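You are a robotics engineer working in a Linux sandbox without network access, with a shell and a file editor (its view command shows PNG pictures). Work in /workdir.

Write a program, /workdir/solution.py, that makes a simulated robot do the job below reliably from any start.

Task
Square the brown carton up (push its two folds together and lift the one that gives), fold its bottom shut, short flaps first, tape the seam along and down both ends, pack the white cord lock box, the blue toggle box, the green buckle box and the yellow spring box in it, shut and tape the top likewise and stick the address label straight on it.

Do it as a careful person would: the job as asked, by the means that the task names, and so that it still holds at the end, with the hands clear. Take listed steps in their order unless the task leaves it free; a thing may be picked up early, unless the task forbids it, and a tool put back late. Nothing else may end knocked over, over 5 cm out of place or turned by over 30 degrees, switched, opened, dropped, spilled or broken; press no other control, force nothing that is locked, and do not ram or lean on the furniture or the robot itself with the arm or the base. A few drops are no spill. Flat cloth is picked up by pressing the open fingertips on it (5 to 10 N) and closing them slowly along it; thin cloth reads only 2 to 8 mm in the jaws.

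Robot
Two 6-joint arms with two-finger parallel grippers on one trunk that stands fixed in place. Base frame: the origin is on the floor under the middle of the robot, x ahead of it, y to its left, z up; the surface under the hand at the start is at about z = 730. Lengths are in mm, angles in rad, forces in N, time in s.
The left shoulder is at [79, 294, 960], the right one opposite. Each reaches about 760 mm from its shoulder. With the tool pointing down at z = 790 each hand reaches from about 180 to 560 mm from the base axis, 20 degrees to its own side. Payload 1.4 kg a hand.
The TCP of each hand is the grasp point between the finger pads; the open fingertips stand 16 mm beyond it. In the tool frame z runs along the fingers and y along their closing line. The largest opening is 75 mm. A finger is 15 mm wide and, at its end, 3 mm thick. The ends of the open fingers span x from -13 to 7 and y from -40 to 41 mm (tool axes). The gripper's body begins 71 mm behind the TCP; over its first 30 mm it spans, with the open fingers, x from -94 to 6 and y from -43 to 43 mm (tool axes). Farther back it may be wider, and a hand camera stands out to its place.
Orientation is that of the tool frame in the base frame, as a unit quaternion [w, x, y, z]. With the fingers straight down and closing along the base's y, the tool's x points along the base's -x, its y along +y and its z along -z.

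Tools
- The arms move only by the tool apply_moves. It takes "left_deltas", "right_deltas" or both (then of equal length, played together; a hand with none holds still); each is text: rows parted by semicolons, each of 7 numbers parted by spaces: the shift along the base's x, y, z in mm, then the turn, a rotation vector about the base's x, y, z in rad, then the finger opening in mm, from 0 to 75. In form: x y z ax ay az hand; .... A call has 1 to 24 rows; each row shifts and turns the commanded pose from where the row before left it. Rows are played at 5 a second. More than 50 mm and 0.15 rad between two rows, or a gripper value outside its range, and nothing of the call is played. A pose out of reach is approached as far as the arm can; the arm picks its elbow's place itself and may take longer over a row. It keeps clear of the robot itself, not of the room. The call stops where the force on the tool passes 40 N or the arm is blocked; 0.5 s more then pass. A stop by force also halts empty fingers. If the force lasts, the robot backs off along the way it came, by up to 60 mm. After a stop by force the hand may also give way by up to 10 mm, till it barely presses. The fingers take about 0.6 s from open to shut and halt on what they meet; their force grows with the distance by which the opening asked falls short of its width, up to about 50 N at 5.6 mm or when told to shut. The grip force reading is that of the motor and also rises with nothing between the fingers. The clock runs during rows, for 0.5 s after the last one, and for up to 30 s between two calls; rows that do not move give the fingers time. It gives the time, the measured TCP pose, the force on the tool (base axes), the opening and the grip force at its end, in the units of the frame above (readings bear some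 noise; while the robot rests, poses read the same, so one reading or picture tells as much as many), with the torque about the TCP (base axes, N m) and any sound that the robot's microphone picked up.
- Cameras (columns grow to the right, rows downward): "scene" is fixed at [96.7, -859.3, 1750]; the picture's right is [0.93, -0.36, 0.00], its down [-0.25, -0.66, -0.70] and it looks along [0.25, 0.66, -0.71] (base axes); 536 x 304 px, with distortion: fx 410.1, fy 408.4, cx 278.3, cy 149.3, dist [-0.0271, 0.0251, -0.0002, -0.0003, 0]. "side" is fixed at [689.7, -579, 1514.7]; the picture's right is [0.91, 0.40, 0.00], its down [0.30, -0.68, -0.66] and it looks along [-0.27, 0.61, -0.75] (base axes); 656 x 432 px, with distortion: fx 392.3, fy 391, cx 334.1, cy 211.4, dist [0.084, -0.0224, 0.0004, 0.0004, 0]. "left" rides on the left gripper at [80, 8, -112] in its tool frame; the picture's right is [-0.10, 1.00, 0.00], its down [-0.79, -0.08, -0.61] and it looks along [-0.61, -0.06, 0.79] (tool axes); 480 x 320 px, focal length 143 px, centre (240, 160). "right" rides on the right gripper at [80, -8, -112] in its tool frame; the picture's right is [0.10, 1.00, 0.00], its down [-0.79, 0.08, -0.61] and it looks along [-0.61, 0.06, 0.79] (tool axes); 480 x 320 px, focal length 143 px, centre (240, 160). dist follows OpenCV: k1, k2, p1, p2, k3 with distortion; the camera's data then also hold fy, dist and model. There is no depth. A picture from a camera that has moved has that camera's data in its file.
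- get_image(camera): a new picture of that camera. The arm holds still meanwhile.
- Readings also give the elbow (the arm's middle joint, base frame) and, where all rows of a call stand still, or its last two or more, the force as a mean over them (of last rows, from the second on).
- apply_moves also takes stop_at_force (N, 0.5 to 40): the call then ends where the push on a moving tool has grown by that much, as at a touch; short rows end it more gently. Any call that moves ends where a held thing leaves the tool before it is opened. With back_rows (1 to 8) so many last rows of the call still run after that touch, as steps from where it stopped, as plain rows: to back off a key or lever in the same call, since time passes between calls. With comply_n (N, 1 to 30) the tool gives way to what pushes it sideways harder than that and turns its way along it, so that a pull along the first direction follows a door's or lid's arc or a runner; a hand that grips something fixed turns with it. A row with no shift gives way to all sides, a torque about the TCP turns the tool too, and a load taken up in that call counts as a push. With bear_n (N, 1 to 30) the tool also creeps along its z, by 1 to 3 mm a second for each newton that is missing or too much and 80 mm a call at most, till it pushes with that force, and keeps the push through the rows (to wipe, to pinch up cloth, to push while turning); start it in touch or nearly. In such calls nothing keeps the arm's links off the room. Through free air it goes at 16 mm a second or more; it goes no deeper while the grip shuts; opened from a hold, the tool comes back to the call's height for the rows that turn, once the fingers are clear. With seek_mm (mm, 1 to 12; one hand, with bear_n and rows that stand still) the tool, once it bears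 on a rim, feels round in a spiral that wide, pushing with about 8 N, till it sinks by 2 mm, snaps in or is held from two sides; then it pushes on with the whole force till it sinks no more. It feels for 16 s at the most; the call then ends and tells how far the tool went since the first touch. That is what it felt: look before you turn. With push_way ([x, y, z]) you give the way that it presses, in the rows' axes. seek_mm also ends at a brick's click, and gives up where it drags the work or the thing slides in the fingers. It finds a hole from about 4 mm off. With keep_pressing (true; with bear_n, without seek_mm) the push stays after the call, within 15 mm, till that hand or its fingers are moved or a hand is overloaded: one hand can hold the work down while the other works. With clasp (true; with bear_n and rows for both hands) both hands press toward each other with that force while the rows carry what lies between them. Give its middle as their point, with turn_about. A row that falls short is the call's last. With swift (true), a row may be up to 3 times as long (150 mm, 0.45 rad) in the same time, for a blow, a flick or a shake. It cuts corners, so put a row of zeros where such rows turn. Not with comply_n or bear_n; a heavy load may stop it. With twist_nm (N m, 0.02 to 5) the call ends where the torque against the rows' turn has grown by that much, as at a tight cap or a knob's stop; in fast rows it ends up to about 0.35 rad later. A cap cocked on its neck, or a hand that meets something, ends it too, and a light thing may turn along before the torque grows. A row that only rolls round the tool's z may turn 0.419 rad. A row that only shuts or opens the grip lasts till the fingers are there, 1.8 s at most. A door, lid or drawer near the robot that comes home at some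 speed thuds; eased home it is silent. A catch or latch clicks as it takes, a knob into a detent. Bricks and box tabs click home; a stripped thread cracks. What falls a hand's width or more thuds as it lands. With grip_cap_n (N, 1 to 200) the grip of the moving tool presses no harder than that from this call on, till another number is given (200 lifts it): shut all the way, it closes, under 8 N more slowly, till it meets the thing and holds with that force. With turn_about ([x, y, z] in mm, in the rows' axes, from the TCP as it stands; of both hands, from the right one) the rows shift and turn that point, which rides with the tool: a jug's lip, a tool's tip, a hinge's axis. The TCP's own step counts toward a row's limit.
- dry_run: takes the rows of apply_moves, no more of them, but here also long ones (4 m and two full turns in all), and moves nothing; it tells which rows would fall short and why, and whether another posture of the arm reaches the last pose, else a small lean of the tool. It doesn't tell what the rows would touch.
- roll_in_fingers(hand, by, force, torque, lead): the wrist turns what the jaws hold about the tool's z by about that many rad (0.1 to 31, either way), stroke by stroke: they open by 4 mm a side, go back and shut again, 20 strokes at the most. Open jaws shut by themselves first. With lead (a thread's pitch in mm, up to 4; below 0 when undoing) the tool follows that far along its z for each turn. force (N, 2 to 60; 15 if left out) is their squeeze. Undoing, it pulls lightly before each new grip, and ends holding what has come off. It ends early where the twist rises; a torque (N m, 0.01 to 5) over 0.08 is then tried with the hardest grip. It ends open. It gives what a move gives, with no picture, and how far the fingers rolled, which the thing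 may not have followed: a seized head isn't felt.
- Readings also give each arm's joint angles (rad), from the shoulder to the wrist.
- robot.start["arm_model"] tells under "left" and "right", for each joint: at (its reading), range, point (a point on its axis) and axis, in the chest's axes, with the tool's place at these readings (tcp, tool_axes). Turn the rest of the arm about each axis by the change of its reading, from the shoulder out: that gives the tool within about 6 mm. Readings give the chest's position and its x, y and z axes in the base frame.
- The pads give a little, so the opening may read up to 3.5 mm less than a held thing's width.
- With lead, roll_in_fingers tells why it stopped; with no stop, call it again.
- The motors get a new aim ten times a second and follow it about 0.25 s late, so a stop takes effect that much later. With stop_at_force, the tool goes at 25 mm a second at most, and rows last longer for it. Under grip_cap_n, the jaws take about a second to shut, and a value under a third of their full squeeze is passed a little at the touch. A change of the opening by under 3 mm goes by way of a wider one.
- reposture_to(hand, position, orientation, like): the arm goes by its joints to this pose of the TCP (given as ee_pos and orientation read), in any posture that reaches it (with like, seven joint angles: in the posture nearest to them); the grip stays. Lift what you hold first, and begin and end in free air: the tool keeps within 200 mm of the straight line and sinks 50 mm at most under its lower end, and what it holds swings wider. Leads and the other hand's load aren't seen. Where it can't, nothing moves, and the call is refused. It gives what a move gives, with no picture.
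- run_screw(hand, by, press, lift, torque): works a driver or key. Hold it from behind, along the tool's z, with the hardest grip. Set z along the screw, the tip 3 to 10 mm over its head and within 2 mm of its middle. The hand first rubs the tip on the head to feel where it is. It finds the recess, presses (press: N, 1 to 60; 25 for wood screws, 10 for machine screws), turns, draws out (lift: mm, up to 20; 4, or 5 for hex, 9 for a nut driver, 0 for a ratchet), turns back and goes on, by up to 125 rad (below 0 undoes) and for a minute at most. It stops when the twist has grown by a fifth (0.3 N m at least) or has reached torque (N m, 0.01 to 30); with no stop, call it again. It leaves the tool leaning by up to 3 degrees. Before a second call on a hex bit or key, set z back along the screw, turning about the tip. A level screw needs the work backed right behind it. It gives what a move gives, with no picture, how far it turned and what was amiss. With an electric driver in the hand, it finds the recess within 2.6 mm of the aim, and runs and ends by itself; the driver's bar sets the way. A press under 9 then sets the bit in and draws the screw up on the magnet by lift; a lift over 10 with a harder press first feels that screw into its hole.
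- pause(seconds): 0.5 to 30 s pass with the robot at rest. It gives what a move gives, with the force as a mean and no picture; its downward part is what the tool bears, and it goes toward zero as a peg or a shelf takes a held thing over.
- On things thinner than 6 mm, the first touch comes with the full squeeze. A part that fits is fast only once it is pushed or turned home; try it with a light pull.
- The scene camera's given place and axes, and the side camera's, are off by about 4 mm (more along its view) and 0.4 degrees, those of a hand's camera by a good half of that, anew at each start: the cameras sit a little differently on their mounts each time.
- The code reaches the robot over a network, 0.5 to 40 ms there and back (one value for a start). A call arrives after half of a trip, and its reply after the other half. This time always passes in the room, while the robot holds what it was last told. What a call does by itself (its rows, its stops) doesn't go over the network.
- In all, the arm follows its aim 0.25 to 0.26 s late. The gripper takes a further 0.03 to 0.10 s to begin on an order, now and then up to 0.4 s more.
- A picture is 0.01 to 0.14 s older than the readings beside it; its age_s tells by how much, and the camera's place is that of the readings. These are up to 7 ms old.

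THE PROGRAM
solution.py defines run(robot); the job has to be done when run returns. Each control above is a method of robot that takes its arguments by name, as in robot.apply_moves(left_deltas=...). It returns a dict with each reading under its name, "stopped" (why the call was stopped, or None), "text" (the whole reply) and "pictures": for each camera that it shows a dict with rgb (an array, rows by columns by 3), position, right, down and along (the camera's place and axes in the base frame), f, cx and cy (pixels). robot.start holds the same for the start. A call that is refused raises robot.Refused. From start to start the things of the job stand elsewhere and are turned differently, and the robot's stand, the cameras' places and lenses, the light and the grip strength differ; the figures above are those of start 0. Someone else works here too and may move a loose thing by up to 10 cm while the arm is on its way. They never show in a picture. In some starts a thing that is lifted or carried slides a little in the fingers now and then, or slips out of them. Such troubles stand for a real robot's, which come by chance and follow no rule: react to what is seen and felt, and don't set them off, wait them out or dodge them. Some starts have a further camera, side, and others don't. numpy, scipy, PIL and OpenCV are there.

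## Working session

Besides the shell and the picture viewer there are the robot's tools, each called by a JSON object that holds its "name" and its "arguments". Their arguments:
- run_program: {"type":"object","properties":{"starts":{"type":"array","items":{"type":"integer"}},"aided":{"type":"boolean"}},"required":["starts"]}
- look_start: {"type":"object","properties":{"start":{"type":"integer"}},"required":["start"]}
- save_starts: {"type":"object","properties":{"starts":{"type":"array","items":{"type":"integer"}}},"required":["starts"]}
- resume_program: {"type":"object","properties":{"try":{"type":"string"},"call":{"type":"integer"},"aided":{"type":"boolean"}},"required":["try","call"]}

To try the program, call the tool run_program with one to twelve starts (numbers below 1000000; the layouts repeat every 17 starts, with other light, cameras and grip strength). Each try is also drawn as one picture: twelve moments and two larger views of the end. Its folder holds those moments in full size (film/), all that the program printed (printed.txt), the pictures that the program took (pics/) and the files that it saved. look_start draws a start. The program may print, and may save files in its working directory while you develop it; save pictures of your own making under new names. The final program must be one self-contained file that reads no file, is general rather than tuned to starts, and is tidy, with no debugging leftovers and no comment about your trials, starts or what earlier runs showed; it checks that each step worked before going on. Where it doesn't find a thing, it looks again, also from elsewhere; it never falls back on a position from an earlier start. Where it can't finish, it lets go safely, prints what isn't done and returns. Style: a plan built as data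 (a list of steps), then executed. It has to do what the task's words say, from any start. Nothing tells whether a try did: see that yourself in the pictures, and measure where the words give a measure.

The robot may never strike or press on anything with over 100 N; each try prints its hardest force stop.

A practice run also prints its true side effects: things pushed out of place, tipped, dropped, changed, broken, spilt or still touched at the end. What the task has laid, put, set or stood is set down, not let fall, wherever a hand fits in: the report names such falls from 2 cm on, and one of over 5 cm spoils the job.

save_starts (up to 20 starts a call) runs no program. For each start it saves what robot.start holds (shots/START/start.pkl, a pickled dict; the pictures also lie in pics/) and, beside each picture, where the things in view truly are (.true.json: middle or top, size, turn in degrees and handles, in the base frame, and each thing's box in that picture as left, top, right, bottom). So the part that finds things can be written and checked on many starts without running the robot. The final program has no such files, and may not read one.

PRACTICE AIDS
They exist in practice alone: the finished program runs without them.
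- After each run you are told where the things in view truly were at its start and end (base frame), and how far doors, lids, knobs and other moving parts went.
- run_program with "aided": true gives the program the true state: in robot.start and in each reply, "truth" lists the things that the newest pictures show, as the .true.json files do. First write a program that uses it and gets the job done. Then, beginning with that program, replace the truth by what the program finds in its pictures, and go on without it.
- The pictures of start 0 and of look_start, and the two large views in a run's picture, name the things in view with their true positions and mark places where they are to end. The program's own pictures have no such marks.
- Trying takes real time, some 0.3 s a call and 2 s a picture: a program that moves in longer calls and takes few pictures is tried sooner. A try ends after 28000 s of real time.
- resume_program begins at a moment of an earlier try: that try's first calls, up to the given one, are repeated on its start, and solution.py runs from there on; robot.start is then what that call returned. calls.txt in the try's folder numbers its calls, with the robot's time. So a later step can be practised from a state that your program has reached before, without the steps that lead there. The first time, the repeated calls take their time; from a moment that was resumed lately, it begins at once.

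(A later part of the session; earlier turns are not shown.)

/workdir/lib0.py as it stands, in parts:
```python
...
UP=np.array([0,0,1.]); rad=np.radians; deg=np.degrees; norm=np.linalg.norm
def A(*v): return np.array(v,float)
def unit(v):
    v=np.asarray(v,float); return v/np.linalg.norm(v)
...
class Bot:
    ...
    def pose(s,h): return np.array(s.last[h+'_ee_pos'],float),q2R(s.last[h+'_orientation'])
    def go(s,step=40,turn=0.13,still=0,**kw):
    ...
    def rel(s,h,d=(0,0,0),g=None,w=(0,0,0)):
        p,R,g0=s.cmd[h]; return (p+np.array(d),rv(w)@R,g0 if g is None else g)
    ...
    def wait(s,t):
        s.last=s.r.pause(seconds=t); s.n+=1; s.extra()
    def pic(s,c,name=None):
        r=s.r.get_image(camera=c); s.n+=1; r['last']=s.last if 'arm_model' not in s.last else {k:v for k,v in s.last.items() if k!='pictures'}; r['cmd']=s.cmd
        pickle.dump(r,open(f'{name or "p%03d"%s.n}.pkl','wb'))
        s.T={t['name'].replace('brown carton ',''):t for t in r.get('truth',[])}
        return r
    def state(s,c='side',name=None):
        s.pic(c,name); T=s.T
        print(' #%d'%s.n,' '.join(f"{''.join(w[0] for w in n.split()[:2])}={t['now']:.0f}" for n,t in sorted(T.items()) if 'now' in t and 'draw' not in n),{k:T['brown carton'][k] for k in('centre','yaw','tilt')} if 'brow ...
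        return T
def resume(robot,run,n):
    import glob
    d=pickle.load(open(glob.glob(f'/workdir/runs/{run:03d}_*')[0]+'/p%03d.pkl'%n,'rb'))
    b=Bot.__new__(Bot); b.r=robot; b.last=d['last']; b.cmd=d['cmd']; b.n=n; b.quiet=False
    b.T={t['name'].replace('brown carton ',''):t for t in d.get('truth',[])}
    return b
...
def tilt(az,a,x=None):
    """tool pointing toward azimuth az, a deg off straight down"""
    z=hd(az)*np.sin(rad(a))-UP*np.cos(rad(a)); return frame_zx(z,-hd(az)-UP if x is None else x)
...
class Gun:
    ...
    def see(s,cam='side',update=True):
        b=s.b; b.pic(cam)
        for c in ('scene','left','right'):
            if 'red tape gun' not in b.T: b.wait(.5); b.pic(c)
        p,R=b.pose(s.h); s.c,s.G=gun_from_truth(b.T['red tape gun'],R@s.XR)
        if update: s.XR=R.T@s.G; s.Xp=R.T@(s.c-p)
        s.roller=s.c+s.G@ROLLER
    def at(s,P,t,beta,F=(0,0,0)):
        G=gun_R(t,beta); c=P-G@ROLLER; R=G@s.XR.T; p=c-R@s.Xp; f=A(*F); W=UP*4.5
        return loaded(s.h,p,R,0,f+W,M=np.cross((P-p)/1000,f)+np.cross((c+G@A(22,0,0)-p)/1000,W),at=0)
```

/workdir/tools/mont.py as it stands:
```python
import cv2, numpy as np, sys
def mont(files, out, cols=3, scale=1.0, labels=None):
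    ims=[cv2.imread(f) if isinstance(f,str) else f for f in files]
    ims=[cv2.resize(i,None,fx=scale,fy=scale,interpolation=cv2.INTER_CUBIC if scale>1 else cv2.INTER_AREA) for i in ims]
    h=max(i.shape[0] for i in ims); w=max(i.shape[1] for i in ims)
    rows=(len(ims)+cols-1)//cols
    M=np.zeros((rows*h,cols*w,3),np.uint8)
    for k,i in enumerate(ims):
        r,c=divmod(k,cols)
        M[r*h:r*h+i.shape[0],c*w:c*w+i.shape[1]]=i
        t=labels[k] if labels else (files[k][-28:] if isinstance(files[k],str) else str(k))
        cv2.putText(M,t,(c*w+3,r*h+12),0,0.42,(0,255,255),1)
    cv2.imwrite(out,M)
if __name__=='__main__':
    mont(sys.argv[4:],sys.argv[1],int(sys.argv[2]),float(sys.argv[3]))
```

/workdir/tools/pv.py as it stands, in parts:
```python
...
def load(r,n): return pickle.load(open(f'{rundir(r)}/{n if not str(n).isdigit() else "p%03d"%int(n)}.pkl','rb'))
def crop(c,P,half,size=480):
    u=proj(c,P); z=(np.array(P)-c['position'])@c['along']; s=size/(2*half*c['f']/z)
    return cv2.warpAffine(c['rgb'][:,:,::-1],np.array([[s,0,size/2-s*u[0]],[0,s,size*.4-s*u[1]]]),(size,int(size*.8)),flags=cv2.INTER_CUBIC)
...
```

{"name": "resume_program", "arguments": {"try": "041_start4", "call": 133, "aided": true}}

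```text
start 4: the program crashed; ended at 221 s after 3 calls; force stops 0; side effects: pk carton back bottom is still touched; pk carton front bottom is still touched; picture: runs/043_start4/film.png
truly, at the start (base frame, mm): white cord lock box middle [525.0, 378.0, 748.0], turned 149.0 degrees; brown carton inside top [408.0, 23.0, 808.0], turned -90.0 degrees; blue toggle box middle [325.0, 371.0, 748.0], turned -108.0 degrees; green buckle box middle [616.0, 167.0, 748.0], turned -173.0 degrees; yellow spring box middle [493.0, 209.0, 748.0], turned 143.0 degrees; address label middle [643.0, -357.0, 805.0], turned -90.0 degrees; brown carton back bottom flap middle [364.0, -127.0, 741.0], turned to 0.0 degrees (shut 90.0, open 0.0); brown carton left bottom flap middle [368.0, 58.0, 738.0], turned to 0.0 degrees (shut 90.0, open 0.0); brown carton front bottom flap middle [364.0, 23.0, 732.0], turned to 0.0 degrees (shut 90.0, open 0.0); brown carton right bottom flap middle [368.0, -162.0, 734.0], turned to -0.0 degrees (shut 90.0, open 0.0); brown carton left wall middle [448.0, 58.0, 738.0], turned to 2.0 degrees (shut 90.0, open 0.0); brown carton back wall middle [448.0, -127.0, 741.0], turned to 178.0 degrees (shut 90.0, open 0.0); brown carton right wall middle [448.0, -162.0, 734.0], turned to 2.0 degrees (shut 90.0, open 0.0); brown carton left top flap middle [528.0, 58.0, 738.0], turned to 0.0 degrees (shut 90.0, open 0.0); brown carton front top flap middle [532.0, 23.0, 732.0], turned to 0.0 degrees (shut 90.0, open 0.0); brown carton back top flap middle [532.0, -127.0, 741.0], turned to 0.0 degrees (shut 90.0, open 0.0)
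truly, at the end (base frame, mm): brown carton middle [306.0, 13.0, 851.0], turned -83.0 degrees; white cord lock box middle [525.0, 378.0, 748.0], turned 149.0 degrees; brown carton inside top [383.0, 22.0, 891.0], turned -83.0 degrees; blue toggle box middle [325.0, 371.0, 748.0], turned -108.0 degrees; green buckle box middle [616.0, 167.0, 748.0], turned -173.0 degrees; yellow spring box middle [491.0, 217.0, 748.0], turned 145.0 degrees; address label middle [643.0, -357.0, 805.0], turned -90.0 degrees; brown carton left bottom flap middle [373.0, 91.0, 892.0], turned to 91.5 degrees (shut 90.0, open 0.0); brown carton front bottom flap middle [344.0, 17.0, 897.0], turned to 90.3 degrees (shut 90.0, open 0.0); brown carton back bottom flap middle [422.0, 20.0, 898.0], turned to 88.0 degrees (shut 90.0, open 0.0); brown carton left wall middle [370.0, 129.0, 851.0], turned to 87.4 degrees (shut 90.0, open 0.0); brown carton back wall middle [460.0, 24.0, 851.0], turned to 92.6 degrees (shut 90.0, open 0.0); brown carton right bottom flap middle [393.0, -55.0, 893.0], turned to 90.2 degrees (shut 90.0, open 0.0); brown carton left top flap middle [370.0, 129.0, 771.0], turned to 0.9 degrees (shut 90.0, open 0.0); brown carton back top flap middle [459.0, 24.0, 768.0], turned to 1.5 degrees (shut 90.0, open 0.0); brown carton front top flap middle [307.0, 13.0, 768.0], turned to 0.1 degrees (shut 90.0, open 0.0)
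truly, parts that move: brown carton back bottom flap turns from 90 (shut) to 0 (open) degrees: 0 at the start, 0 to 88 on the way, 88 at the end; brown carton left bottom flap turns from 90 (shut) to 0 (open) degrees: 0 at the start, 0 to 91.5 on the way, 91.5 at the end; brown carton front bottom flap turns from 90 (shut) to 0 (open) degrees: 0 at the start, 0 to 90.3 on the way, 90.3 at the end; brown carton right bottom flap turns from 90 (shut) to 0 (open) degrees: -0 at the start, -0 to 90.2 on the way, 90.2 at the end; brown carton left wall turns from 90 (shut) to 0 (open) degrees: 2 at the start, 2 to 87.4 on the way, 87.4 at the end; brown carton back wall turns from 90 (shut) to 0 (open) degrees: 178 at the start, 92.6 to 178 on the way, 92.6 at the end; brown carton right wall turns from 90 (shut) to 0 (open) degrees: 2 at the start, 2 to 2 on the way, 2 at the end; brown carton left top flap turns from 90 (shut) to 0 (open) degrees: 0 at the start, 0 to 0.9 on the way, 0.9 at the end
 #134 th=87 fb=90 bt=2 bb=88 lt=1 lb=92 rb=90 mid [383.  18. 851.] u [-0.12  0.99  0.  ] w [ 0.  0. -1.] 
Traceback (most recent call last):
  File "solution.py", line 14, in run
    pick(-1)
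    ~~~~^^^^
  File "solution.py", line 8, in pick
    b.wait(.5); b.pic('right'); g=b.T['red tape gun']; print(g['centre'],g['yaw'])
                                  ~~~^^^^^^^^^^^^^^^^
KeyError: 'red tape gun'
```

```bash
cd /workdir; python3 -c "
import sys;sys.path[:0]=['tools']
from pv import *
for r,n in((43,134),(43,136),(41,133),(19,2)):
    d=load(r,n); print(list(d['pictures']),d['last']['right_ee_pos'],[(t['name'][-14:],t.get('box')) for t in d['truth']][:5],len(d['truth']))
print([t for t in d['truth'] if 'gun' in t['name']])
"; ls runs/043_start4 runs/043_start4/pics
```

```text
['side'] [379.6, -435.4, 900.9] [('brown carton', None), (' cord lock box', None), (' carton inside', None), ('lue toggle box', None), ('een buckle box', None)] 16
['right'] [379.6, -435.5, 901.1] [('brown carton', None), (' cord lock box', None), (' carton inside', None), ('lue toggle box', None), ('een buckle box', None)] 16
['left'] [379.6, -435.4, 900.9] [('brown carton', None), (' cord lock box', None), (' carton inside', None), ('lue toggle box', None), ('een buckle box', None)] 16
['right'] [375.3, -438.3, 900.1] [(' cord lock box', None), (' carton inside', None), ('lue toggle box', None), ('een buckle box', None), ('low spring box', None)] 16
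[{'name': 'red tape gun', 'centre': [476.0, -457.0, 759.0], 'size': [307.0, 125.0, 58.0], 'yaw': 0.0, 'tilt': 0, 'foot_top_z': [730.0, 788.0], 'handles': [[383.0, -474.0, 759.0]]}]
runs/043_start4:
calls.txt
film
film.png
p134.pkl
p136.pkl
pics
printed.txt
solution.py

runs/043_start4/pics:
168_left.json
168_left.png
169_side.json
169_side.png
171_right.json
171_right.png
```

```bash
cd /workdir; python3 - <<'E'
s=open('solution.py').read()
s=s.replace("b.wait(.5); b.pic('right'); g=b.T['red tape gun']","b.go(right=b.rel('right',(15,0,0)))\n        for i in range(5):\n            b.pic('right')\n            if 'red tape gun' in b.T: break\n            b.go(right=b.rel('right',(15,-10,0)))\n        g=b.T['red tape gun']")
open('solution.py','w').write(s)
E
```

```text
(no output)
```

{"name": "resume_program", "arguments": {"try": "041_start4", "call": 133, "aided": true}}

```text
start 4: the program ran to its end; ended at 267 s after 44 calls; force stops 0; side effects: pk carton back bottom is still touched; pk carton front bottom is still touched; pk gun is still touched; picture: runs/044_start4/film.png
truly, at the start (base frame, mm): white cord lock box middle [525.0, 378.0, 748.0], turned 149.0 degrees; brown carton inside top [408.0, 23.0, 808.0], turned -90.0 degrees; blue toggle box middle [325.0, 371.0, 748.0], turned -108.0 degrees; green buckle box middle [616.0, 167.0, 748.0], turned -173.0 degrees; yellow spring box middle [493.0, 209.0, 748.0], turned 143.0 degrees; address label middle [643.0, -357.0, 805.0], turned -90.0 degrees; brown carton back bottom flap middle [364.0, -127.0, 741.0], turned to 0.0 degrees (shut 90.0, open 0.0); brown carton left bottom flap middle [368.0, 58.0, 738.0], turned to 0.0 degrees (shut 90.0, open 0.0); brown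 carton front bottom flap middle [364.0, 23.0, 732.0], turned to 0.0 degrees (shut 90.0, open 0.0); brown carton right bottom flap middle [368.0, -162.0, 734.0], turned to -0.0 degrees (shut 90.0, open 0.0); brown carton left wall middle [448.0, 58.0, 738.0], turned to 2.0 degrees (shut 90.0, open 0.0); brown carton back wall middle [448.0, -127.0, 741.0], turned to 178.0 degrees (shut 90.0, open 0.0); brown carton right wall middle [448.0, -162.0, 734.0], turned to 2.0 degrees (shut 90.0, open 0.0); brown carton left top flap middle [528.0, 58.0, 738.0], turned to 0.0 degrees (shut 90.0, open 0.0); brown carton front top flap middle [532.0, 23.0, 732.0], turned to 0.0 degrees (shut 90.0, open 0.0); brown carton back top flap middle [532.0, -127.0, 741.0], turned to 0.0 degrees (shut 90.0, open 0.0)
truly, at the end (base frame, mm): brown carton middle [305.0, 12.0, 851.0], turned -83.0 degrees; white cord lock box middle [525.0, 378.0, 748.0], turned 149.0 degrees; brown carton inside top [382.0, 21.0, 891.0], turned -83.0 degrees; blue toggle box middle [325.0, 371.0, 748.0], turned -108.0 degrees; green buckle box middle [616.0, 167.0, 748.0], turned -173.0 degrees; yellow spring box middle [491.0, 217.0, 748.0], turned 145.0 degrees; address label middle [643.0, -357.0, 805.0], turned -90.0 degrees; brown carton left bottom flap middle [372.0, 91.0, 892.0], turned to 91.5 degrees (shut 90.0, open 0.0); brown carton front bottom flap middle [343.0, 17.0, 897.0], turned to 90.4 degrees (shut 90.0, open 0.0); brown carton back bottom flap middle [421.0, 20.0, 898.0], turned to 89.3 degrees (shut 90.0, open 0.0); brown carton left wall middle [369.0, 129.0, 851.0], turned to 87.5 degrees (shut 90.0, open 0.0); red tape gun middle [382.0, -77.0, 1025.0], turned -98.0 degrees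; brown carton back wall middle [459.0, 24.0, 851.0], turned to 92.5 degrees (shut 90.0, open 0.0); brown carton right bottom flap middle [392.0, -55.0, 893.0], turned to 90.3 degrees (shut 90.0, open 0.0); brown carton left top flap middle [369.0, 129.0, 771.0], turned to 0.8 degrees (shut 90.0, open 0.0); brown carton back top flap middle [458.0, 24.0, 768.0], turned to 0.7 degrees (shut 90.0, open 0.0)
truly, parts that move: brown carton back bottom flap turns from 90 (shut) to 0 (open) degrees: 0 at the start, 0 to 89.3 on the way, 89.3 at the end; brown carton left bottom flap turns from 90 (shut) to 0 (open) degrees: 0 at the start, 0 to 91.5 on the way, 91.5 at the end; brown carton front bottom flap turns from 90 (shut) to 0 (open) degrees: 0 at the start, 0 to 90.4 on the way, 90.4 at the end; brown carton right bottom flap turns from 90 (shut) to 0 (open) degrees: -0 at the start, -0 to 90.3 on the way, 90.3 at the end; brown carton left wall turns from 90 (shut) to 0 (open) degrees: 2 at the start, 2 to 87.5 on the way, 87.5 at the end; brown carton back wall turns from 90 (shut) to 0 (open) degrees: 178 at the start, 92.5 to 178 on the way, 92.5 at the end; brown carton right wall turns from 90 (shut) to 0 (open) degrees: 2 at the start, 2 to 2 on the way, 2 at the end; brown carton left top flap turns from 90 (shut) to 0 (open) degrees: 0 at the start, 0 to 0.9 on the way, 0.8 at the end
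 #134 th=87 fb=90 bt=2 bb=88 lt=1 lb=92 rb=90 mid [383.  18. 851.] u [-0.12  0.99  0.  ] w [ 0.  0. -1.] 
[476.0, -457.0, 759.0] 0.0
[383.0, -431.0, 759.0] 73.0
#155 roller [  8. -45. -45.] gx [ 0.02 -0.   -1.  ] F [-0.4, -0.4, -3.2] [] #156 th=88 fb=90 bt=1 bb=89 lt=1 lb=92 rb=90 mid [383.  18. 851.] u [-0.12  0.99  0.  ] w [ 0.  0. -1.] 
#158 roller [  0. -34. -56.] gx [-0. -0. -1.] F [-0.8, -0.9, -4.3] [] #159 th=88 fb=90 bt=1 bb=89 lt=1 lb=92 rb=90 mid [383.  18. 851.] u [-0.12  0.99  0.  ] w [ 0.  0. -1.] 
#161 roller [ -1. -13. -52.] gx [ 0. -0. -1.] F [-0.5, -6.3, -5.0] [] #162 th=88 fb=90 bt=1 bb=89 lt=1 lb=92 rb=90 mid [382.  18. 851.] u [-0.12  0.99  0.  ] w [ 0.  0. -1.] 
#164 roller [ -1. -13. -52.] gx [ 0. -0. -1.] F [0.3, -6.9, -4.6] [] #165 th=88 fb=90 bt=1 bb=89 lt=1 lb=92 rb=90 mid [382.  18. 851.] u [-0.12  0.99  0.  ] w [ 0.  0. -1.] 
  !! heard: rip
#167 roller [ -6. -13. -30.] gx [-0.02 -0.   -1.  ] F [-0.3, -4.5, -5.1] [] #168 th=88 fb=90 bt=1 bb=89 lt=1 lb=92 rb=90 mid [382.  18. 851.] u [-0.11  0.99  0.  ] w [ 0.  0. -1.] 
#170 roller [-15. -12. -18.] gx [-0.04 -0.18 -0.98] F [0.1, -3.0, -4.3] [] #171 th=88 fb=90 bt=1 bb=89 lt=1 lb=92 rb=90 mid [382.  18. 851.] u [-0.11  0.99  0.  ] w [ 0.  0. -1.] 
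#173 roller [-26. -15. -19.] gx [-0.05 -0.43 -0.9 ] F [-0.2, -3.2, -4.7] [] #174 th=88 fb=90 bt=1 bb=89 lt=1 lb=92 rb=90 mid [382.  18. 851.] u [-0.11  0.99  0.  ] w [ 0.  0. -1.] 
#176 roller [-29. -14. -20.] gx [-0.08 -0.53 -0.84] F [0.3, -5.9, -2.9] [] #177 th=88 fb=90 bt=1 bb=89 lt=1 lb=92 rb=90 mid [382.  18. 851.] u [-0.12  0.99  0.  ] w [ 0.  0. -1.]
```

```bash
cd /workdir
python3 - <<'E'
import sys;sys.path[:0]=['tools']
from pv import *
ims=[]
for n in (164,167,176):
    ims.append(crop(load(44,n)['pictures']['side'],[390,-100,900],130,440))
for n in (165,168,177):
    c=load(44,n)['pictures']['left']; ims.append(cv2.resize(c['rgb'][::-1,::-1,::-1],(440,352)))
mont(ims,'v/m.png',3,1.0,list('abcdef'))
E
```

```text
(no output)
```

View /workdir/v/m.png

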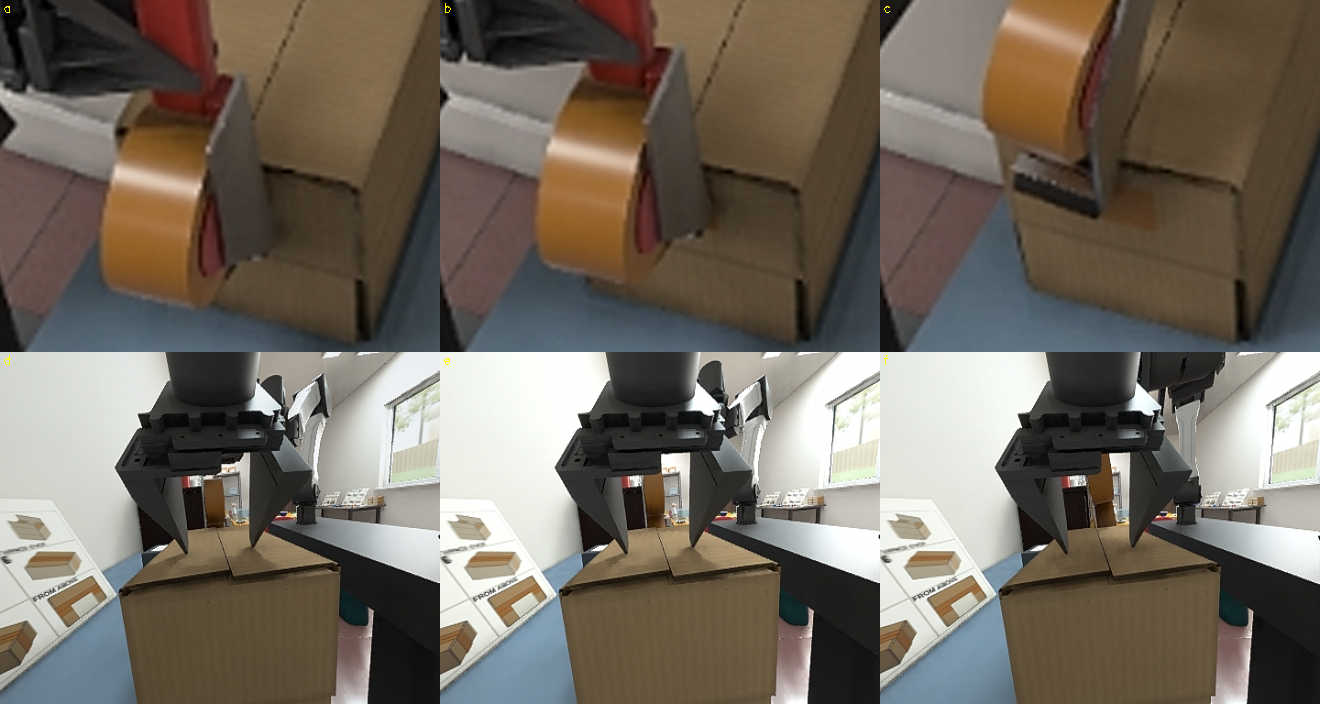

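```bash
cd /workdir; cat > solution.py <<'E'
import sys,os
sys.path.insert(0,'/workdir')
from lib0 import *
def run(robot):
    b=resume(robot,44,165); b.quiet=True
    b.state()
    def EE():
        o,R,th,*_=b.C; c=o+R@A(-75*np.cos(rad(th)),77,0); u=unit(R[:,0]*A(1,1,0)); return c-u*113.5+UP*47.5,u
    g=Gun(b); g.XR=np.diag([1.,-1,-1]); g.see()
    def mv(d,z,beta,F=(0,0)):
        E,u=EE()
        b.go(right=g.at(E+u*d+UP*z,u,beta,u*F[0]+UP*F[1]),step=8,turn=.06,still=1); g.see('side',False); r=g.roller-E
        print('roller',A(r@np.cross(u,UP),r@u,r[2]).round(),'beta %.0f'%deg(np.arcsin(g.G[:,0]@u)),'F',b.last['right_wrist_force'],end=''); b.state('left')
    mv(-12.5,-10,0,(4,1)); mv(-10,15,0,(2,1)); mv(20,16,0,(2,0)); mv(25,12.5,0,(2,-6)); mv(75,12.5,0,(2,-6))
    b.go(left=b.rel('left',UP*110),step=8); b.state()
    b.go(left=([560,200,960],tilt(-130,50),75))
    mv(140,12.5,0,(2,-7)); mv(215,12.5,0,(2,-7)); mv(245,12,-20,(1,0)); mv(241,-20,-30,(0,-1)); mv(240,-50,-30,(-.5,-1)); mv(240,-50,-10,(-.5,-1)); mv(250,-50,15,(0,-1)); mv(280,0,15)
E
```

```text
(no output)
```

{"name": "resume_program", "arguments": {"try": "044_start4", "call": 165, "aided": true}}

```text
start 4: the program ran to its end; ended at 289 s after 44 calls; force stops 0; side effects: pk gun is still touched; picture: runs/045_start4/film.png
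truly, at the start (base frame, mm): white cord lock box middle [525.0, 378.0, 748.0], turned 149.0 degrees; brown carton inside top [408.0, 23.0, 808.0], turned -90.0 degrees; blue toggle box middle [325.0, 371.0, 748.0], turned -108.0 degrees; green buckle box middle [616.0, 167.0, 748.0], turned -173.0 degrees; yellow spring box middle [493.0, 209.0, 748.0], turned 143.0 degrees; address label middle [643.0, -357.0, 805.0], turned -90.0 degrees; brown carton back bottom flap middle [364.0, -127.0, 741.0], turned to 0.0 degrees (shut 90.0, open 0.0); brown carton left bottom flap middle [368.0, 58.0, 738.0], turned to 0.0 degrees (shut 90.0, open 0.0); brown carton front bottom flap middle [364.0, 23.0, 732.0], turned to 0.0 degrees (shut 90.0, open 0.0); brown carton right bottom flap middle [368.0, -162.0, 734.0], turned to -0.0 degrees (shut 90.0, open 0.0); brown carton left wall middle [448.0, 58.0, 738.0], turned to 2.0 degrees (shut 90.0, open 0.0); brown carton back wall middle [448.0, -127.0, 741.0], turned to 178.0 degrees (shut 90.0, open 0.0); brown carton right wall middle [448.0, -162.0, 734.0], turned to 2.0 degrees (shut 90.0, open 0.0); brown carton left top flap middle [528.0, 58.0, 738.0], turned to 0.0 degrees (shut 90.0, open 0.0); brown carton front top flap middle [532.0, 23.0, 732.0], turned to 0.0 degrees (shut 90.0, open 0.0); brown carton back top flap middle [532.0, -127.0, 741.0], turned to 0.0 degrees (shut 90.0, open 0.0)
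truly, at the end (base frame, mm): brown carton middle [289.0, 18.0, 851.0], turned -74.0 degrees; white cord lock box middle [525.0, 378.0, 748.0], turned 149.0 degrees; brown carton inside top [363.0, 39.0, 891.0], turned -74.0 degrees; blue toggle box middle [325.0, 371.0, 748.0], turned -108.0 degrees; green buckle box middle [616.0, 167.0, 748.0], turned -173.0 degrees; yellow spring box middle [491.0, 217.0, 748.0], turned 145.0 degrees; address label middle [643.0, -357.0, 805.0], turned -90.0 degrees; red tape gun middle [342.0, 129.0, 1035.0], turned 100.0 degrees; brown carton left bottom flap middle [342.0, 106.0, 892.0], turned to 91.2 degrees (shut 90.0, open 0.0); brown carton back bottom flap middle [402.0, 44.0, 897.0], turned to 90.3 degrees (shut 90.0, open 0.0); brown carton left wall middle [333.0, 144.0, 851.0], turned to 87.6 degrees (shut 90.0, open 0.0); brown carton back wall middle [438.0, 54.0, 851.0], turned to 92.4 degrees (shut 90.0, open 0.0); brown carton front bottom flap middle [326.0, 28.0, 897.0], turned to 90.3 degrees (shut 90.0, open 0.0); brown carton right bottom flap middle [385.0, -34.0, 893.0], turned to 90.0 degrees (shut 90.0, open 0.0); brown carton left top flap middle [333.0, 143.0, 772.0], turned to 0.9 degrees (shut 90.0, open 0.0); brown carton back top flap middle [439.0, 54.0, 768.0], turned to -0.5 degrees (shut 90.0, open 0.0)
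truly, parts that move: brown carton back bottom flap turns from 90 (shut) to 0 (open) degrees: 0 at the start, 0 to 90.3 on the way, 90.3 at the end; brown carton left bottom flap turns from 90 (shut) to 0 (open) degrees: 0 at the start, 0 to 91.5 on the way, 91.2 at the end; brown carton front bottom flap turns from 90 (shut) to 0 (open) degrees: 0 at the start, 0 to 90.4 on the way, 90.3 at the end; brown carton right bottom flap turns from 90 (shut) to 0 (open) degrees: -0 at the start, -0 to 90.4 on the way, 90 at the end; brown carton left wall turns from 90 (shut) to 0 (open) degrees: 2 at the start, 2 to 87.6 on the way, 87.6 at the end; brown carton back wall turns from 90 (shut) to 0 (open) degrees: 178 at the start, 92.4 to 178 on the way, 92.4 at the end; brown carton right wall turns from 90 (shut) to 0 (open) degrees: 2 at the start, 2 to 2 on the way, 2 at the end; brown carton left top flap turns from 90 (shut) to 0 (open) degrees: 0 at the start, 0 to 0.9 on the way, 0.9 at the end
b=90 bt=1 bb=89 lt=1 lb=92 rb=90 mid [382.  18. 851.] u [-0.12  0.99  0.  ] w [ 0.  0. -1.] 
  !! heard: snap, rip
roller [-11.  48.  13.] beta 4 F [-1.3, -1.2, 0.2] #179 th=88 fb=90 bb=90 lt=1 lb=92 rb=90 mid [382.  18. 851.] u [-0.12  0.99  0.  ] w [ 0.  0. -1.] 
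  !! heard: rip
roller [-7. 96. 12.] beta 4 F [-0.4, -1.6, -0.3] #182 th=88 fb=90 bb=90 lt=1 lb=92 rb=90 mid [382.  18. 851.] u [-0.12  0.99  0.  ] w [ 0.  0. -1.] 
  !! heard: rip
 #184 th=88 ft=2 fb=90 bb=90 lt=1 lb=92 rb=90 mid [362.  41. 851.] u [-0.27  0.96  0.  ] w [ 0.  0. -1.] 
UNREACH left 0 3 7 [560, 200, 960] [ 0.18  0.61  1.16  1.55  0.88 -1.62] -0.07
  !! left hand out of reach, approached as far as the arm can: row 4 (row 4: joint 4 at its end (1 is at the shoulder); short by 34.0 mm and 0.122 rad)
  !! heard: rip, rip
roller [ -7. 165.  12.] beta 4 F [-0.2, -1.0, 0.7] #188 th=88 fb=90 bt=-1 bb=90 lt=1 lb=92 rb=90 mid [362.  41. 851.] u [-0.27  0.96  0.  ] w [ 0.  0. -1.] 
  !! heard: rip, snap
roller [-19. 238.  -9.] beta 2 F [0.1, 0.2, 0.2] #191 th=88 fb=90 bt=-1 bb=90 lt=1 lb=91 rb=90 mid [363.  37. 851.] u [-0.27  0.96  0.  ] w [ 0.  0. -1.] 
  !! right hand out of reach, approached as far as the arm can: row 7 (row 7: the arm would meet the other arm; short by 8.0 mm and 0.017 rad)
roller [-17. 243. -14.] beta -9 F [0.1, -1.2, -4.1] #194 th=88 fb=90 bt=-1 bb=90 lt=1 lb=91 rb=90 mid [363.  37. 851.] u [-0.27  0.96  0.  ] w [-0.  0. -1.] 
  !! right hand out of reach, approached as far as the arm can: row 1 (row 1: the arm would meet the other arm; short by 6.0 mm and 0.035 rad)
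roller [-17. 242. -14.] beta -9 F [-0.8, -1.1, -4.4] #197 th=88 fb=90 bt=-1 bb=90 lt=1 lb=91 rb=90 mid [363.  37. 851.] u [-0.27  0.96  0.  ] w [-0.  0. -1.] 
  !! right hand out of reach, approached as far as the arm can: row 1 (row 1: the arm would meet the other arm; short by 8.0 mm and 0.035 rad)
roller [-17. 245. -13.] beta -8 F [-0.1, -1.5, -4.7] #200 th=88 fb=90 bt=-1 bb=90 lt=1 lb=91 rb=90 mid [363.  37. 851.] u [-0.27  0.96  0.  ] w [-0.  0. -1.] 
roller [  5. 257. -32.] beta -7 F [-0.9, 0.3, -2.9] #203 th=88 fb=90 bb=90 lt=1 lb=91 rb=90 mid [364.  36. 851.] u [-0.27  0.96  0.  ] w [ 0.  0. -1.] 
roller [ 10. 284. -18.] beta 19 F [0.0, 1.7, -2.9] #206 th=88 fb=90 bb=90 lt=1 lb=91 rb=90 mid [364.  36. 851.] u [-0.27  0.96  0.  ] w [ 0.  0. -1.] 
roller [  8. 300.  17.] beta 17 F [-0.9, -1.0, -5.0] #209 th=88 fb=90 bb=90 lt=1 lb=91 rb=90 mid [364.  36. 851.] u [-0.27  0.96  0.  ] w [ 0.  0. -1.]
```

```bash
cd /workdir; head -8 runs/045_start4/printed.txt | cut -c1-120; python3 - <<'E'
import sys;sys.path[:0]=['tools']
from pv import *
ims=[]
for n in (175,178,181,187,190,208):
    ims.append(crop(load(45,n)['pictures']['side'],[375,0,900],150,440))
mont(ims,'v/m.png',3,1.0,list('abcdef'))
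E
```

```text
 #166 th=88 fb=90 bt=1 bb=89 lt=1 lb=92 rb=90 mid [382.  18. 851.] u [-0.12  0.99  0.  ] w [ 0.  0. -1.] 
  !! heard: rip
roller [ -4. -11. -13.] beta 0 F [0.2, -4.7, -5.6] #170 th=88 fb=90 bt=1 bb=89 lt=1 lb=92 rb=90 mid [382.  18. 851.] u [
roller [ 8. 19. 32.] beta 5 F [-0.9, -0.4, -5.0] #173 th=88 fb=90 bt=1 bb=89 lt=1 lb=92 rb=90 mid [382.  18. 851.] u [-0
roller [-8. 45. 21.] beta 4 F [-0.8, -0.2, -5.3] #176 th=88 fb=90 bt=1 bb=89 lt=1 lb=92 rb=90 mid [382.  18. 851.] u [-0
  !! heard: snap, rip
roller [-11.  48.  13.] beta 4 F [-1.3, -1.2, 0.2] #179 th=88 fb=90 bb=90 lt=1 lb=92 rb=90 mid [382.  18. 851.] u [-0.12
  !! heard: rip
```

View /workdir/v/m.png

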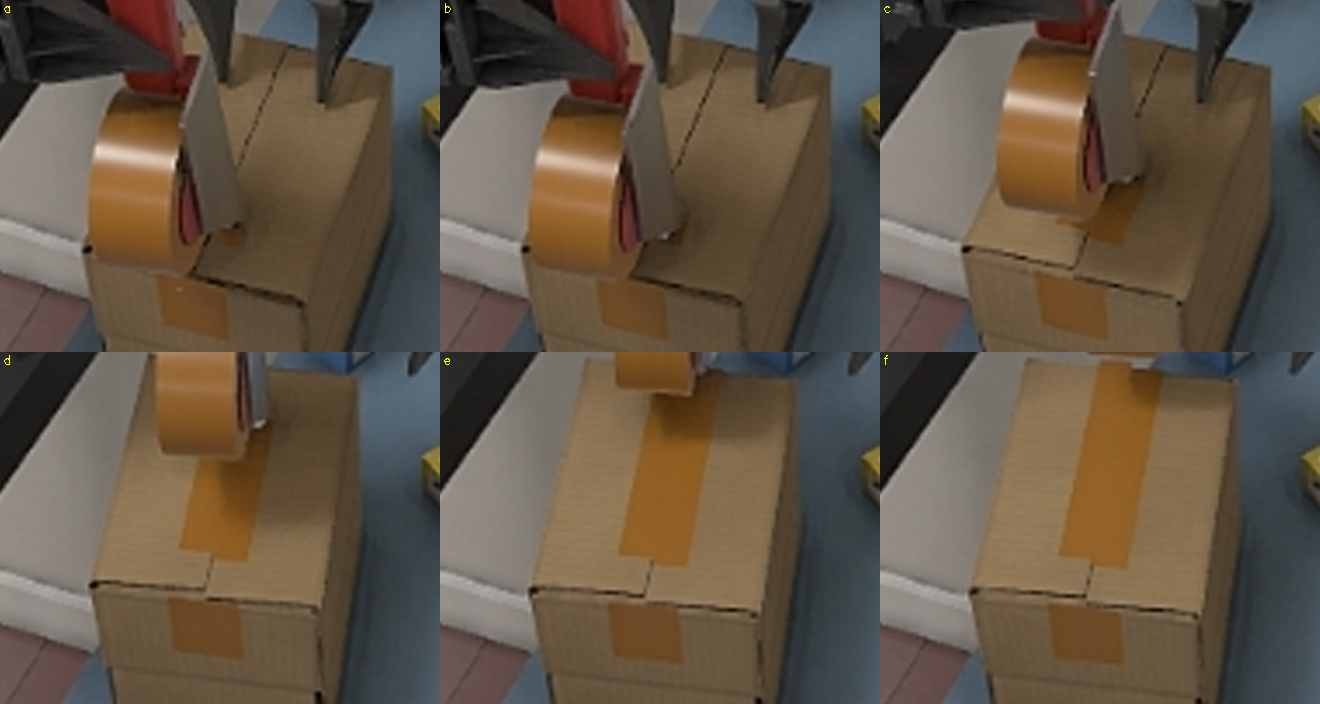

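```bash
cd /workdir
cat > solution.py <<'E'
import sys,os
sys.path.insert(0,'/workdir')
from lib0 import *
def run(robot):
    b=resume(robot,45,179); b.quiet=True
    b.state()
    o,R,th,*_=b.C; c=o+R@A(-75*np.cos(rad(th)),77,0); u=unit(R[:,0]*A(1,1,0)); E=c-u*113.5+UP*47.5
    g=Gun(b); g.see()
    def mv(d,z,beta,F=(0,0)):
        b.go(right=g.at(E+u*d+UP*z,u,beta,u*F[0]+UP*F[1]),step=8,turn=.06,still=2); g.see('side',False); r=g.roller-E
        print(b.n,'roller',A(r@np.cross(u,UP),r@u,r[2]).round(),'F',b.last['right_wrist_force'])
    mv(65,12.5,0,(1,-3)); mv(65,12.5,0,(1,-1.2));  mv(80,12.5,0,(1,-1.2)); mv(80,12.5,0,(.7,-.2)); mv(95,12.5,0,(.7,-.2)); mv(95,12.5,0,(0,-5))
    p,R=b.pose('left'); b.go(left=[(p,R,70),(p+UP*50+u*40,R,70),(p+UP*50+u*140,R,70)],step=8); b.state()
    d=95
    for hop in (0,15,25,35):
        print('hop',hop); mv(d,28,0); d+=hop; mv(d,28,0,(.7*(hop>0),0)); b.wait(3 if hop==0 else .5); mv(d,12.5,0,(0,-5))
    b.state()
E
```

```text
(no output)
```

{"name": "resume_program", "arguments": {"try": "045_start4", "call": 179, "aided": true}}

```text
start 4: the program ran to its end; ended at 317 s after 46 calls; force stops 0; side effects: pk gun is still touched; picture: runs/046_start4/film.png
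truly, at the start (base frame, mm): white cord lock box middle [525.0, 378.0, 748.0], turned 149.0 degrees; brown carton inside top [408.0, 23.0, 808.0], turned -90.0 degrees; blue toggle box middle [325.0, 371.0, 748.0], turned -108.0 degrees; green buckle box middle [616.0, 167.0, 748.0], turned -173.0 degrees; yellow spring box middle [493.0, 209.0, 748.0], turned 143.0 degrees; address label middle [643.0, -357.0, 805.0], turned -90.0 degrees; brown carton back bottom flap middle [364.0, -127.0, 741.0], turned to 0.0 degrees (shut 90.0, open 0.0); brown carton left bottom flap middle [368.0, 58.0, 738.0], turned to 0.0 degrees (shut 90.0, open 0.0); brown carton front bottom flap middle [364.0, 23.0, 732.0], turned to 0.0 degrees (shut 90.0, open 0.0); brown carton right bottom flap middle [368.0, -162.0, 734.0], turned to -0.0 degrees (shut 90.0, open 0.0); brown carton left wall middle [448.0, 58.0, 738.0], turned to 2.0 degrees (shut 90.0, open 0.0); brown carton back wall middle [448.0, -127.0, 741.0], turned to 178.0 degrees (shut 90.0, open 0.0); brown carton right wall middle [448.0, -162.0, 734.0], turned to 2.0 degrees (shut 90.0, open 0.0); brown carton left top flap middle [528.0, 58.0, 738.0], turned to 0.0 degrees (shut 90.0, open 0.0); brown carton front top flap middle [532.0, 23.0, 732.0], turned to 0.0 degrees (shut 90.0, open 0.0); brown carton back top flap middle [532.0, -127.0, 741.0], turned to 0.0 degrees (shut 90.0, open 0.0)
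truly, at the end (base frame, mm): brown carton middle [305.0, 12.0, 851.0], turned -83.0 degrees; white cord lock box middle [525.0, 378.0, 748.0], turned 149.0 degrees; brown carton inside top [381.0, 21.0, 891.0], turned -83.0 degrees; blue toggle box middle [325.0, 371.0, 748.0], turned -108.0 degrees; green buckle box middle [616.0, 167.0, 748.0], turned -173.0 degrees; yellow spring box middle [491.0, 217.0, 748.0], turned 145.0 degrees; address label middle [643.0, -357.0, 805.0], turned -90.0 degrees; red tape gun middle [377.0, 24.0, 1052.0], turned -142.0 degrees; brown carton left wall middle [369.0, 129.0, 851.0], turned to 87.6 degrees (shut 90.0, open 0.0); brown carton left bottom flap middle [372.0, 91.0, 892.0], turned to 91.5 degrees (shut 90.0, open 0.0); brown carton left top flap middle [369.0, 129.0, 772.0], turned to 0.8 degrees (shut 90.0, open 0.0); brown carton front bottom flap middle [343.0, 17.0, 897.0], turned to 90.3 degrees (shut 90.0, open 0.0); brown carton back bottom flap middle [420.0, 20.0, 897.0], turned to 90.2 degrees (shut 90.0, open 0.0); brown carton right bottom flap middle [392.0, -55.0, 893.0], turned to 90.0 degrees (shut 90.0, open 0.0); brown carton back wall middle [458.0, 24.0, 851.0], turned to 92.4 degrees (shut 90.0, open 0.0); brown carton front top flap middle [306.0, 12.0, 768.0], turned to 1.2 degrees (shut 90.0, open 0.0)
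truly, parts that move: brown carton back bottom flap turns from 90 (shut) to 0 (open) degrees: 0 at the start, 0 to 90.3 on the way, 90.2 at the end; brown carton left bottom flap turns from 90 (shut) to 0 (open) degrees: 0 at the start, 0 to 91.5 on the way, 91.5 at the end; brown carton front bottom flap turns from 90 (shut) to 0 (open) degrees: 0 at the start, 0 to 90.4 on the way, 90.3 at the end; brown carton right bottom flap turns from 90 (shut) to 0 (open) degrees: -0 at the start, -0 to 90.4 on the way, 90 at the end; brown carton left wall turns from 90 (shut) to 0 (open) degrees: 2 at the start, 2 to 87.6 on the way, 87.6 at the end; brown carton back wall turns from 90 (shut) to 0 (open) degrees: 178 at the start, 92.4 to 178 on the way, 92.4 at the end; brown carton right wall turns from 90 (shut) to 0 (open) degrees: 2 at the start, 2 to 87.6 on the way, 87.6 at the end; brown carton left top flap turns from 90 (shut) to 0 (open) degrees: 0 at the start, 0 to 0.8 on the way, 0.8 at the end
 #180 th=88 fb=90 bb=90 lt=1 lb=92 rb=90 mid [382.  18. 851.] u [-0.12  0.99  0.  ] w [ 0.  0. -1.] 
183 roller [-2. 72. 12.] F [-0.8, -1.0, -2.6]
185 roller [-6. 70. 12.] F [-1.0, -1.2, -4.8]
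187 roller [-3. 86. 12.] F [-0.7, -1.3, -4.5]
189 roller [ 2. 86. 12.] F [-0.4, -0.5, -4.2]
191 roller [ -0. 101.  12.] F [-1.2, -1.1, -4.1]
  !! heard: rip
193 roller [ -5. 100.  12.] F [-0.4, 0.4, 0.3]
 #196 th=88 fb=90 bb=90 lt=1 lb=92 rb=90 mid [382.  18. 851.] u [-0.12  0.99  0.  ] w [ 0.  0. -1.] 
hop 0
198 roller [-2. 97. 21.] F [0.6, 0.5, -4.2]
200 roller [-2. 97. 21.] F [0.3, 0.4, -4.0]
  !! heard: rip
203 roller [-2. 91. 12.] F [0.2, -0.7, 1.0]
hop 15
205 roller [-1. 95. 19.] F [-0.3, -0.3, -4.4]
207 roller [  0. 114.  28.] F [0.3, -0.7, -4.7]
  !! heard: rip
210 roller [ -1. 110.  12.] F [-0.5, -0.6, 1.3]
hop 25
212 roller [ -2. 111.  22.] F [0.0, -0.2, -6.0]
214 roller [ -2. 141.  28.] F [-0.1, -0.9, -4.3]
  !! heard: rip
217 roller [ -3. 135.  12.] F [1.0, 0.6, 1.4]
hop 35
219 roller [ -3. 137.  22.] F [-0.2, 0.1, -4.7]
221 roller [ -2. 179.  31.] F [-0.3, -1.0, -3.7]
  !! heard: rip
224 roller [ -4. 171.  12.] F [0.2, 0.2, 0.9]
 #225 th=88 ft=1 fb=90 bb=90 lt=1 lb=92 rb=90 mid [382.  18. 851.] u [-0.12  0.99  0.  ] w [ 0.  0. -1.]
```

```bash
cd /workdir; python3 - <<'E'
import sys;sys.path[:0]=['tools']
from pv import *
ims=[]
for n in (191,193,221,224):
    ims.append(crop(load(46,n)['pictures']['side'],[380,0,900],120,330))
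mont(ims,'v/m.png',4,1.0,list('abcdef'))
E
```

```text
(no output)
```

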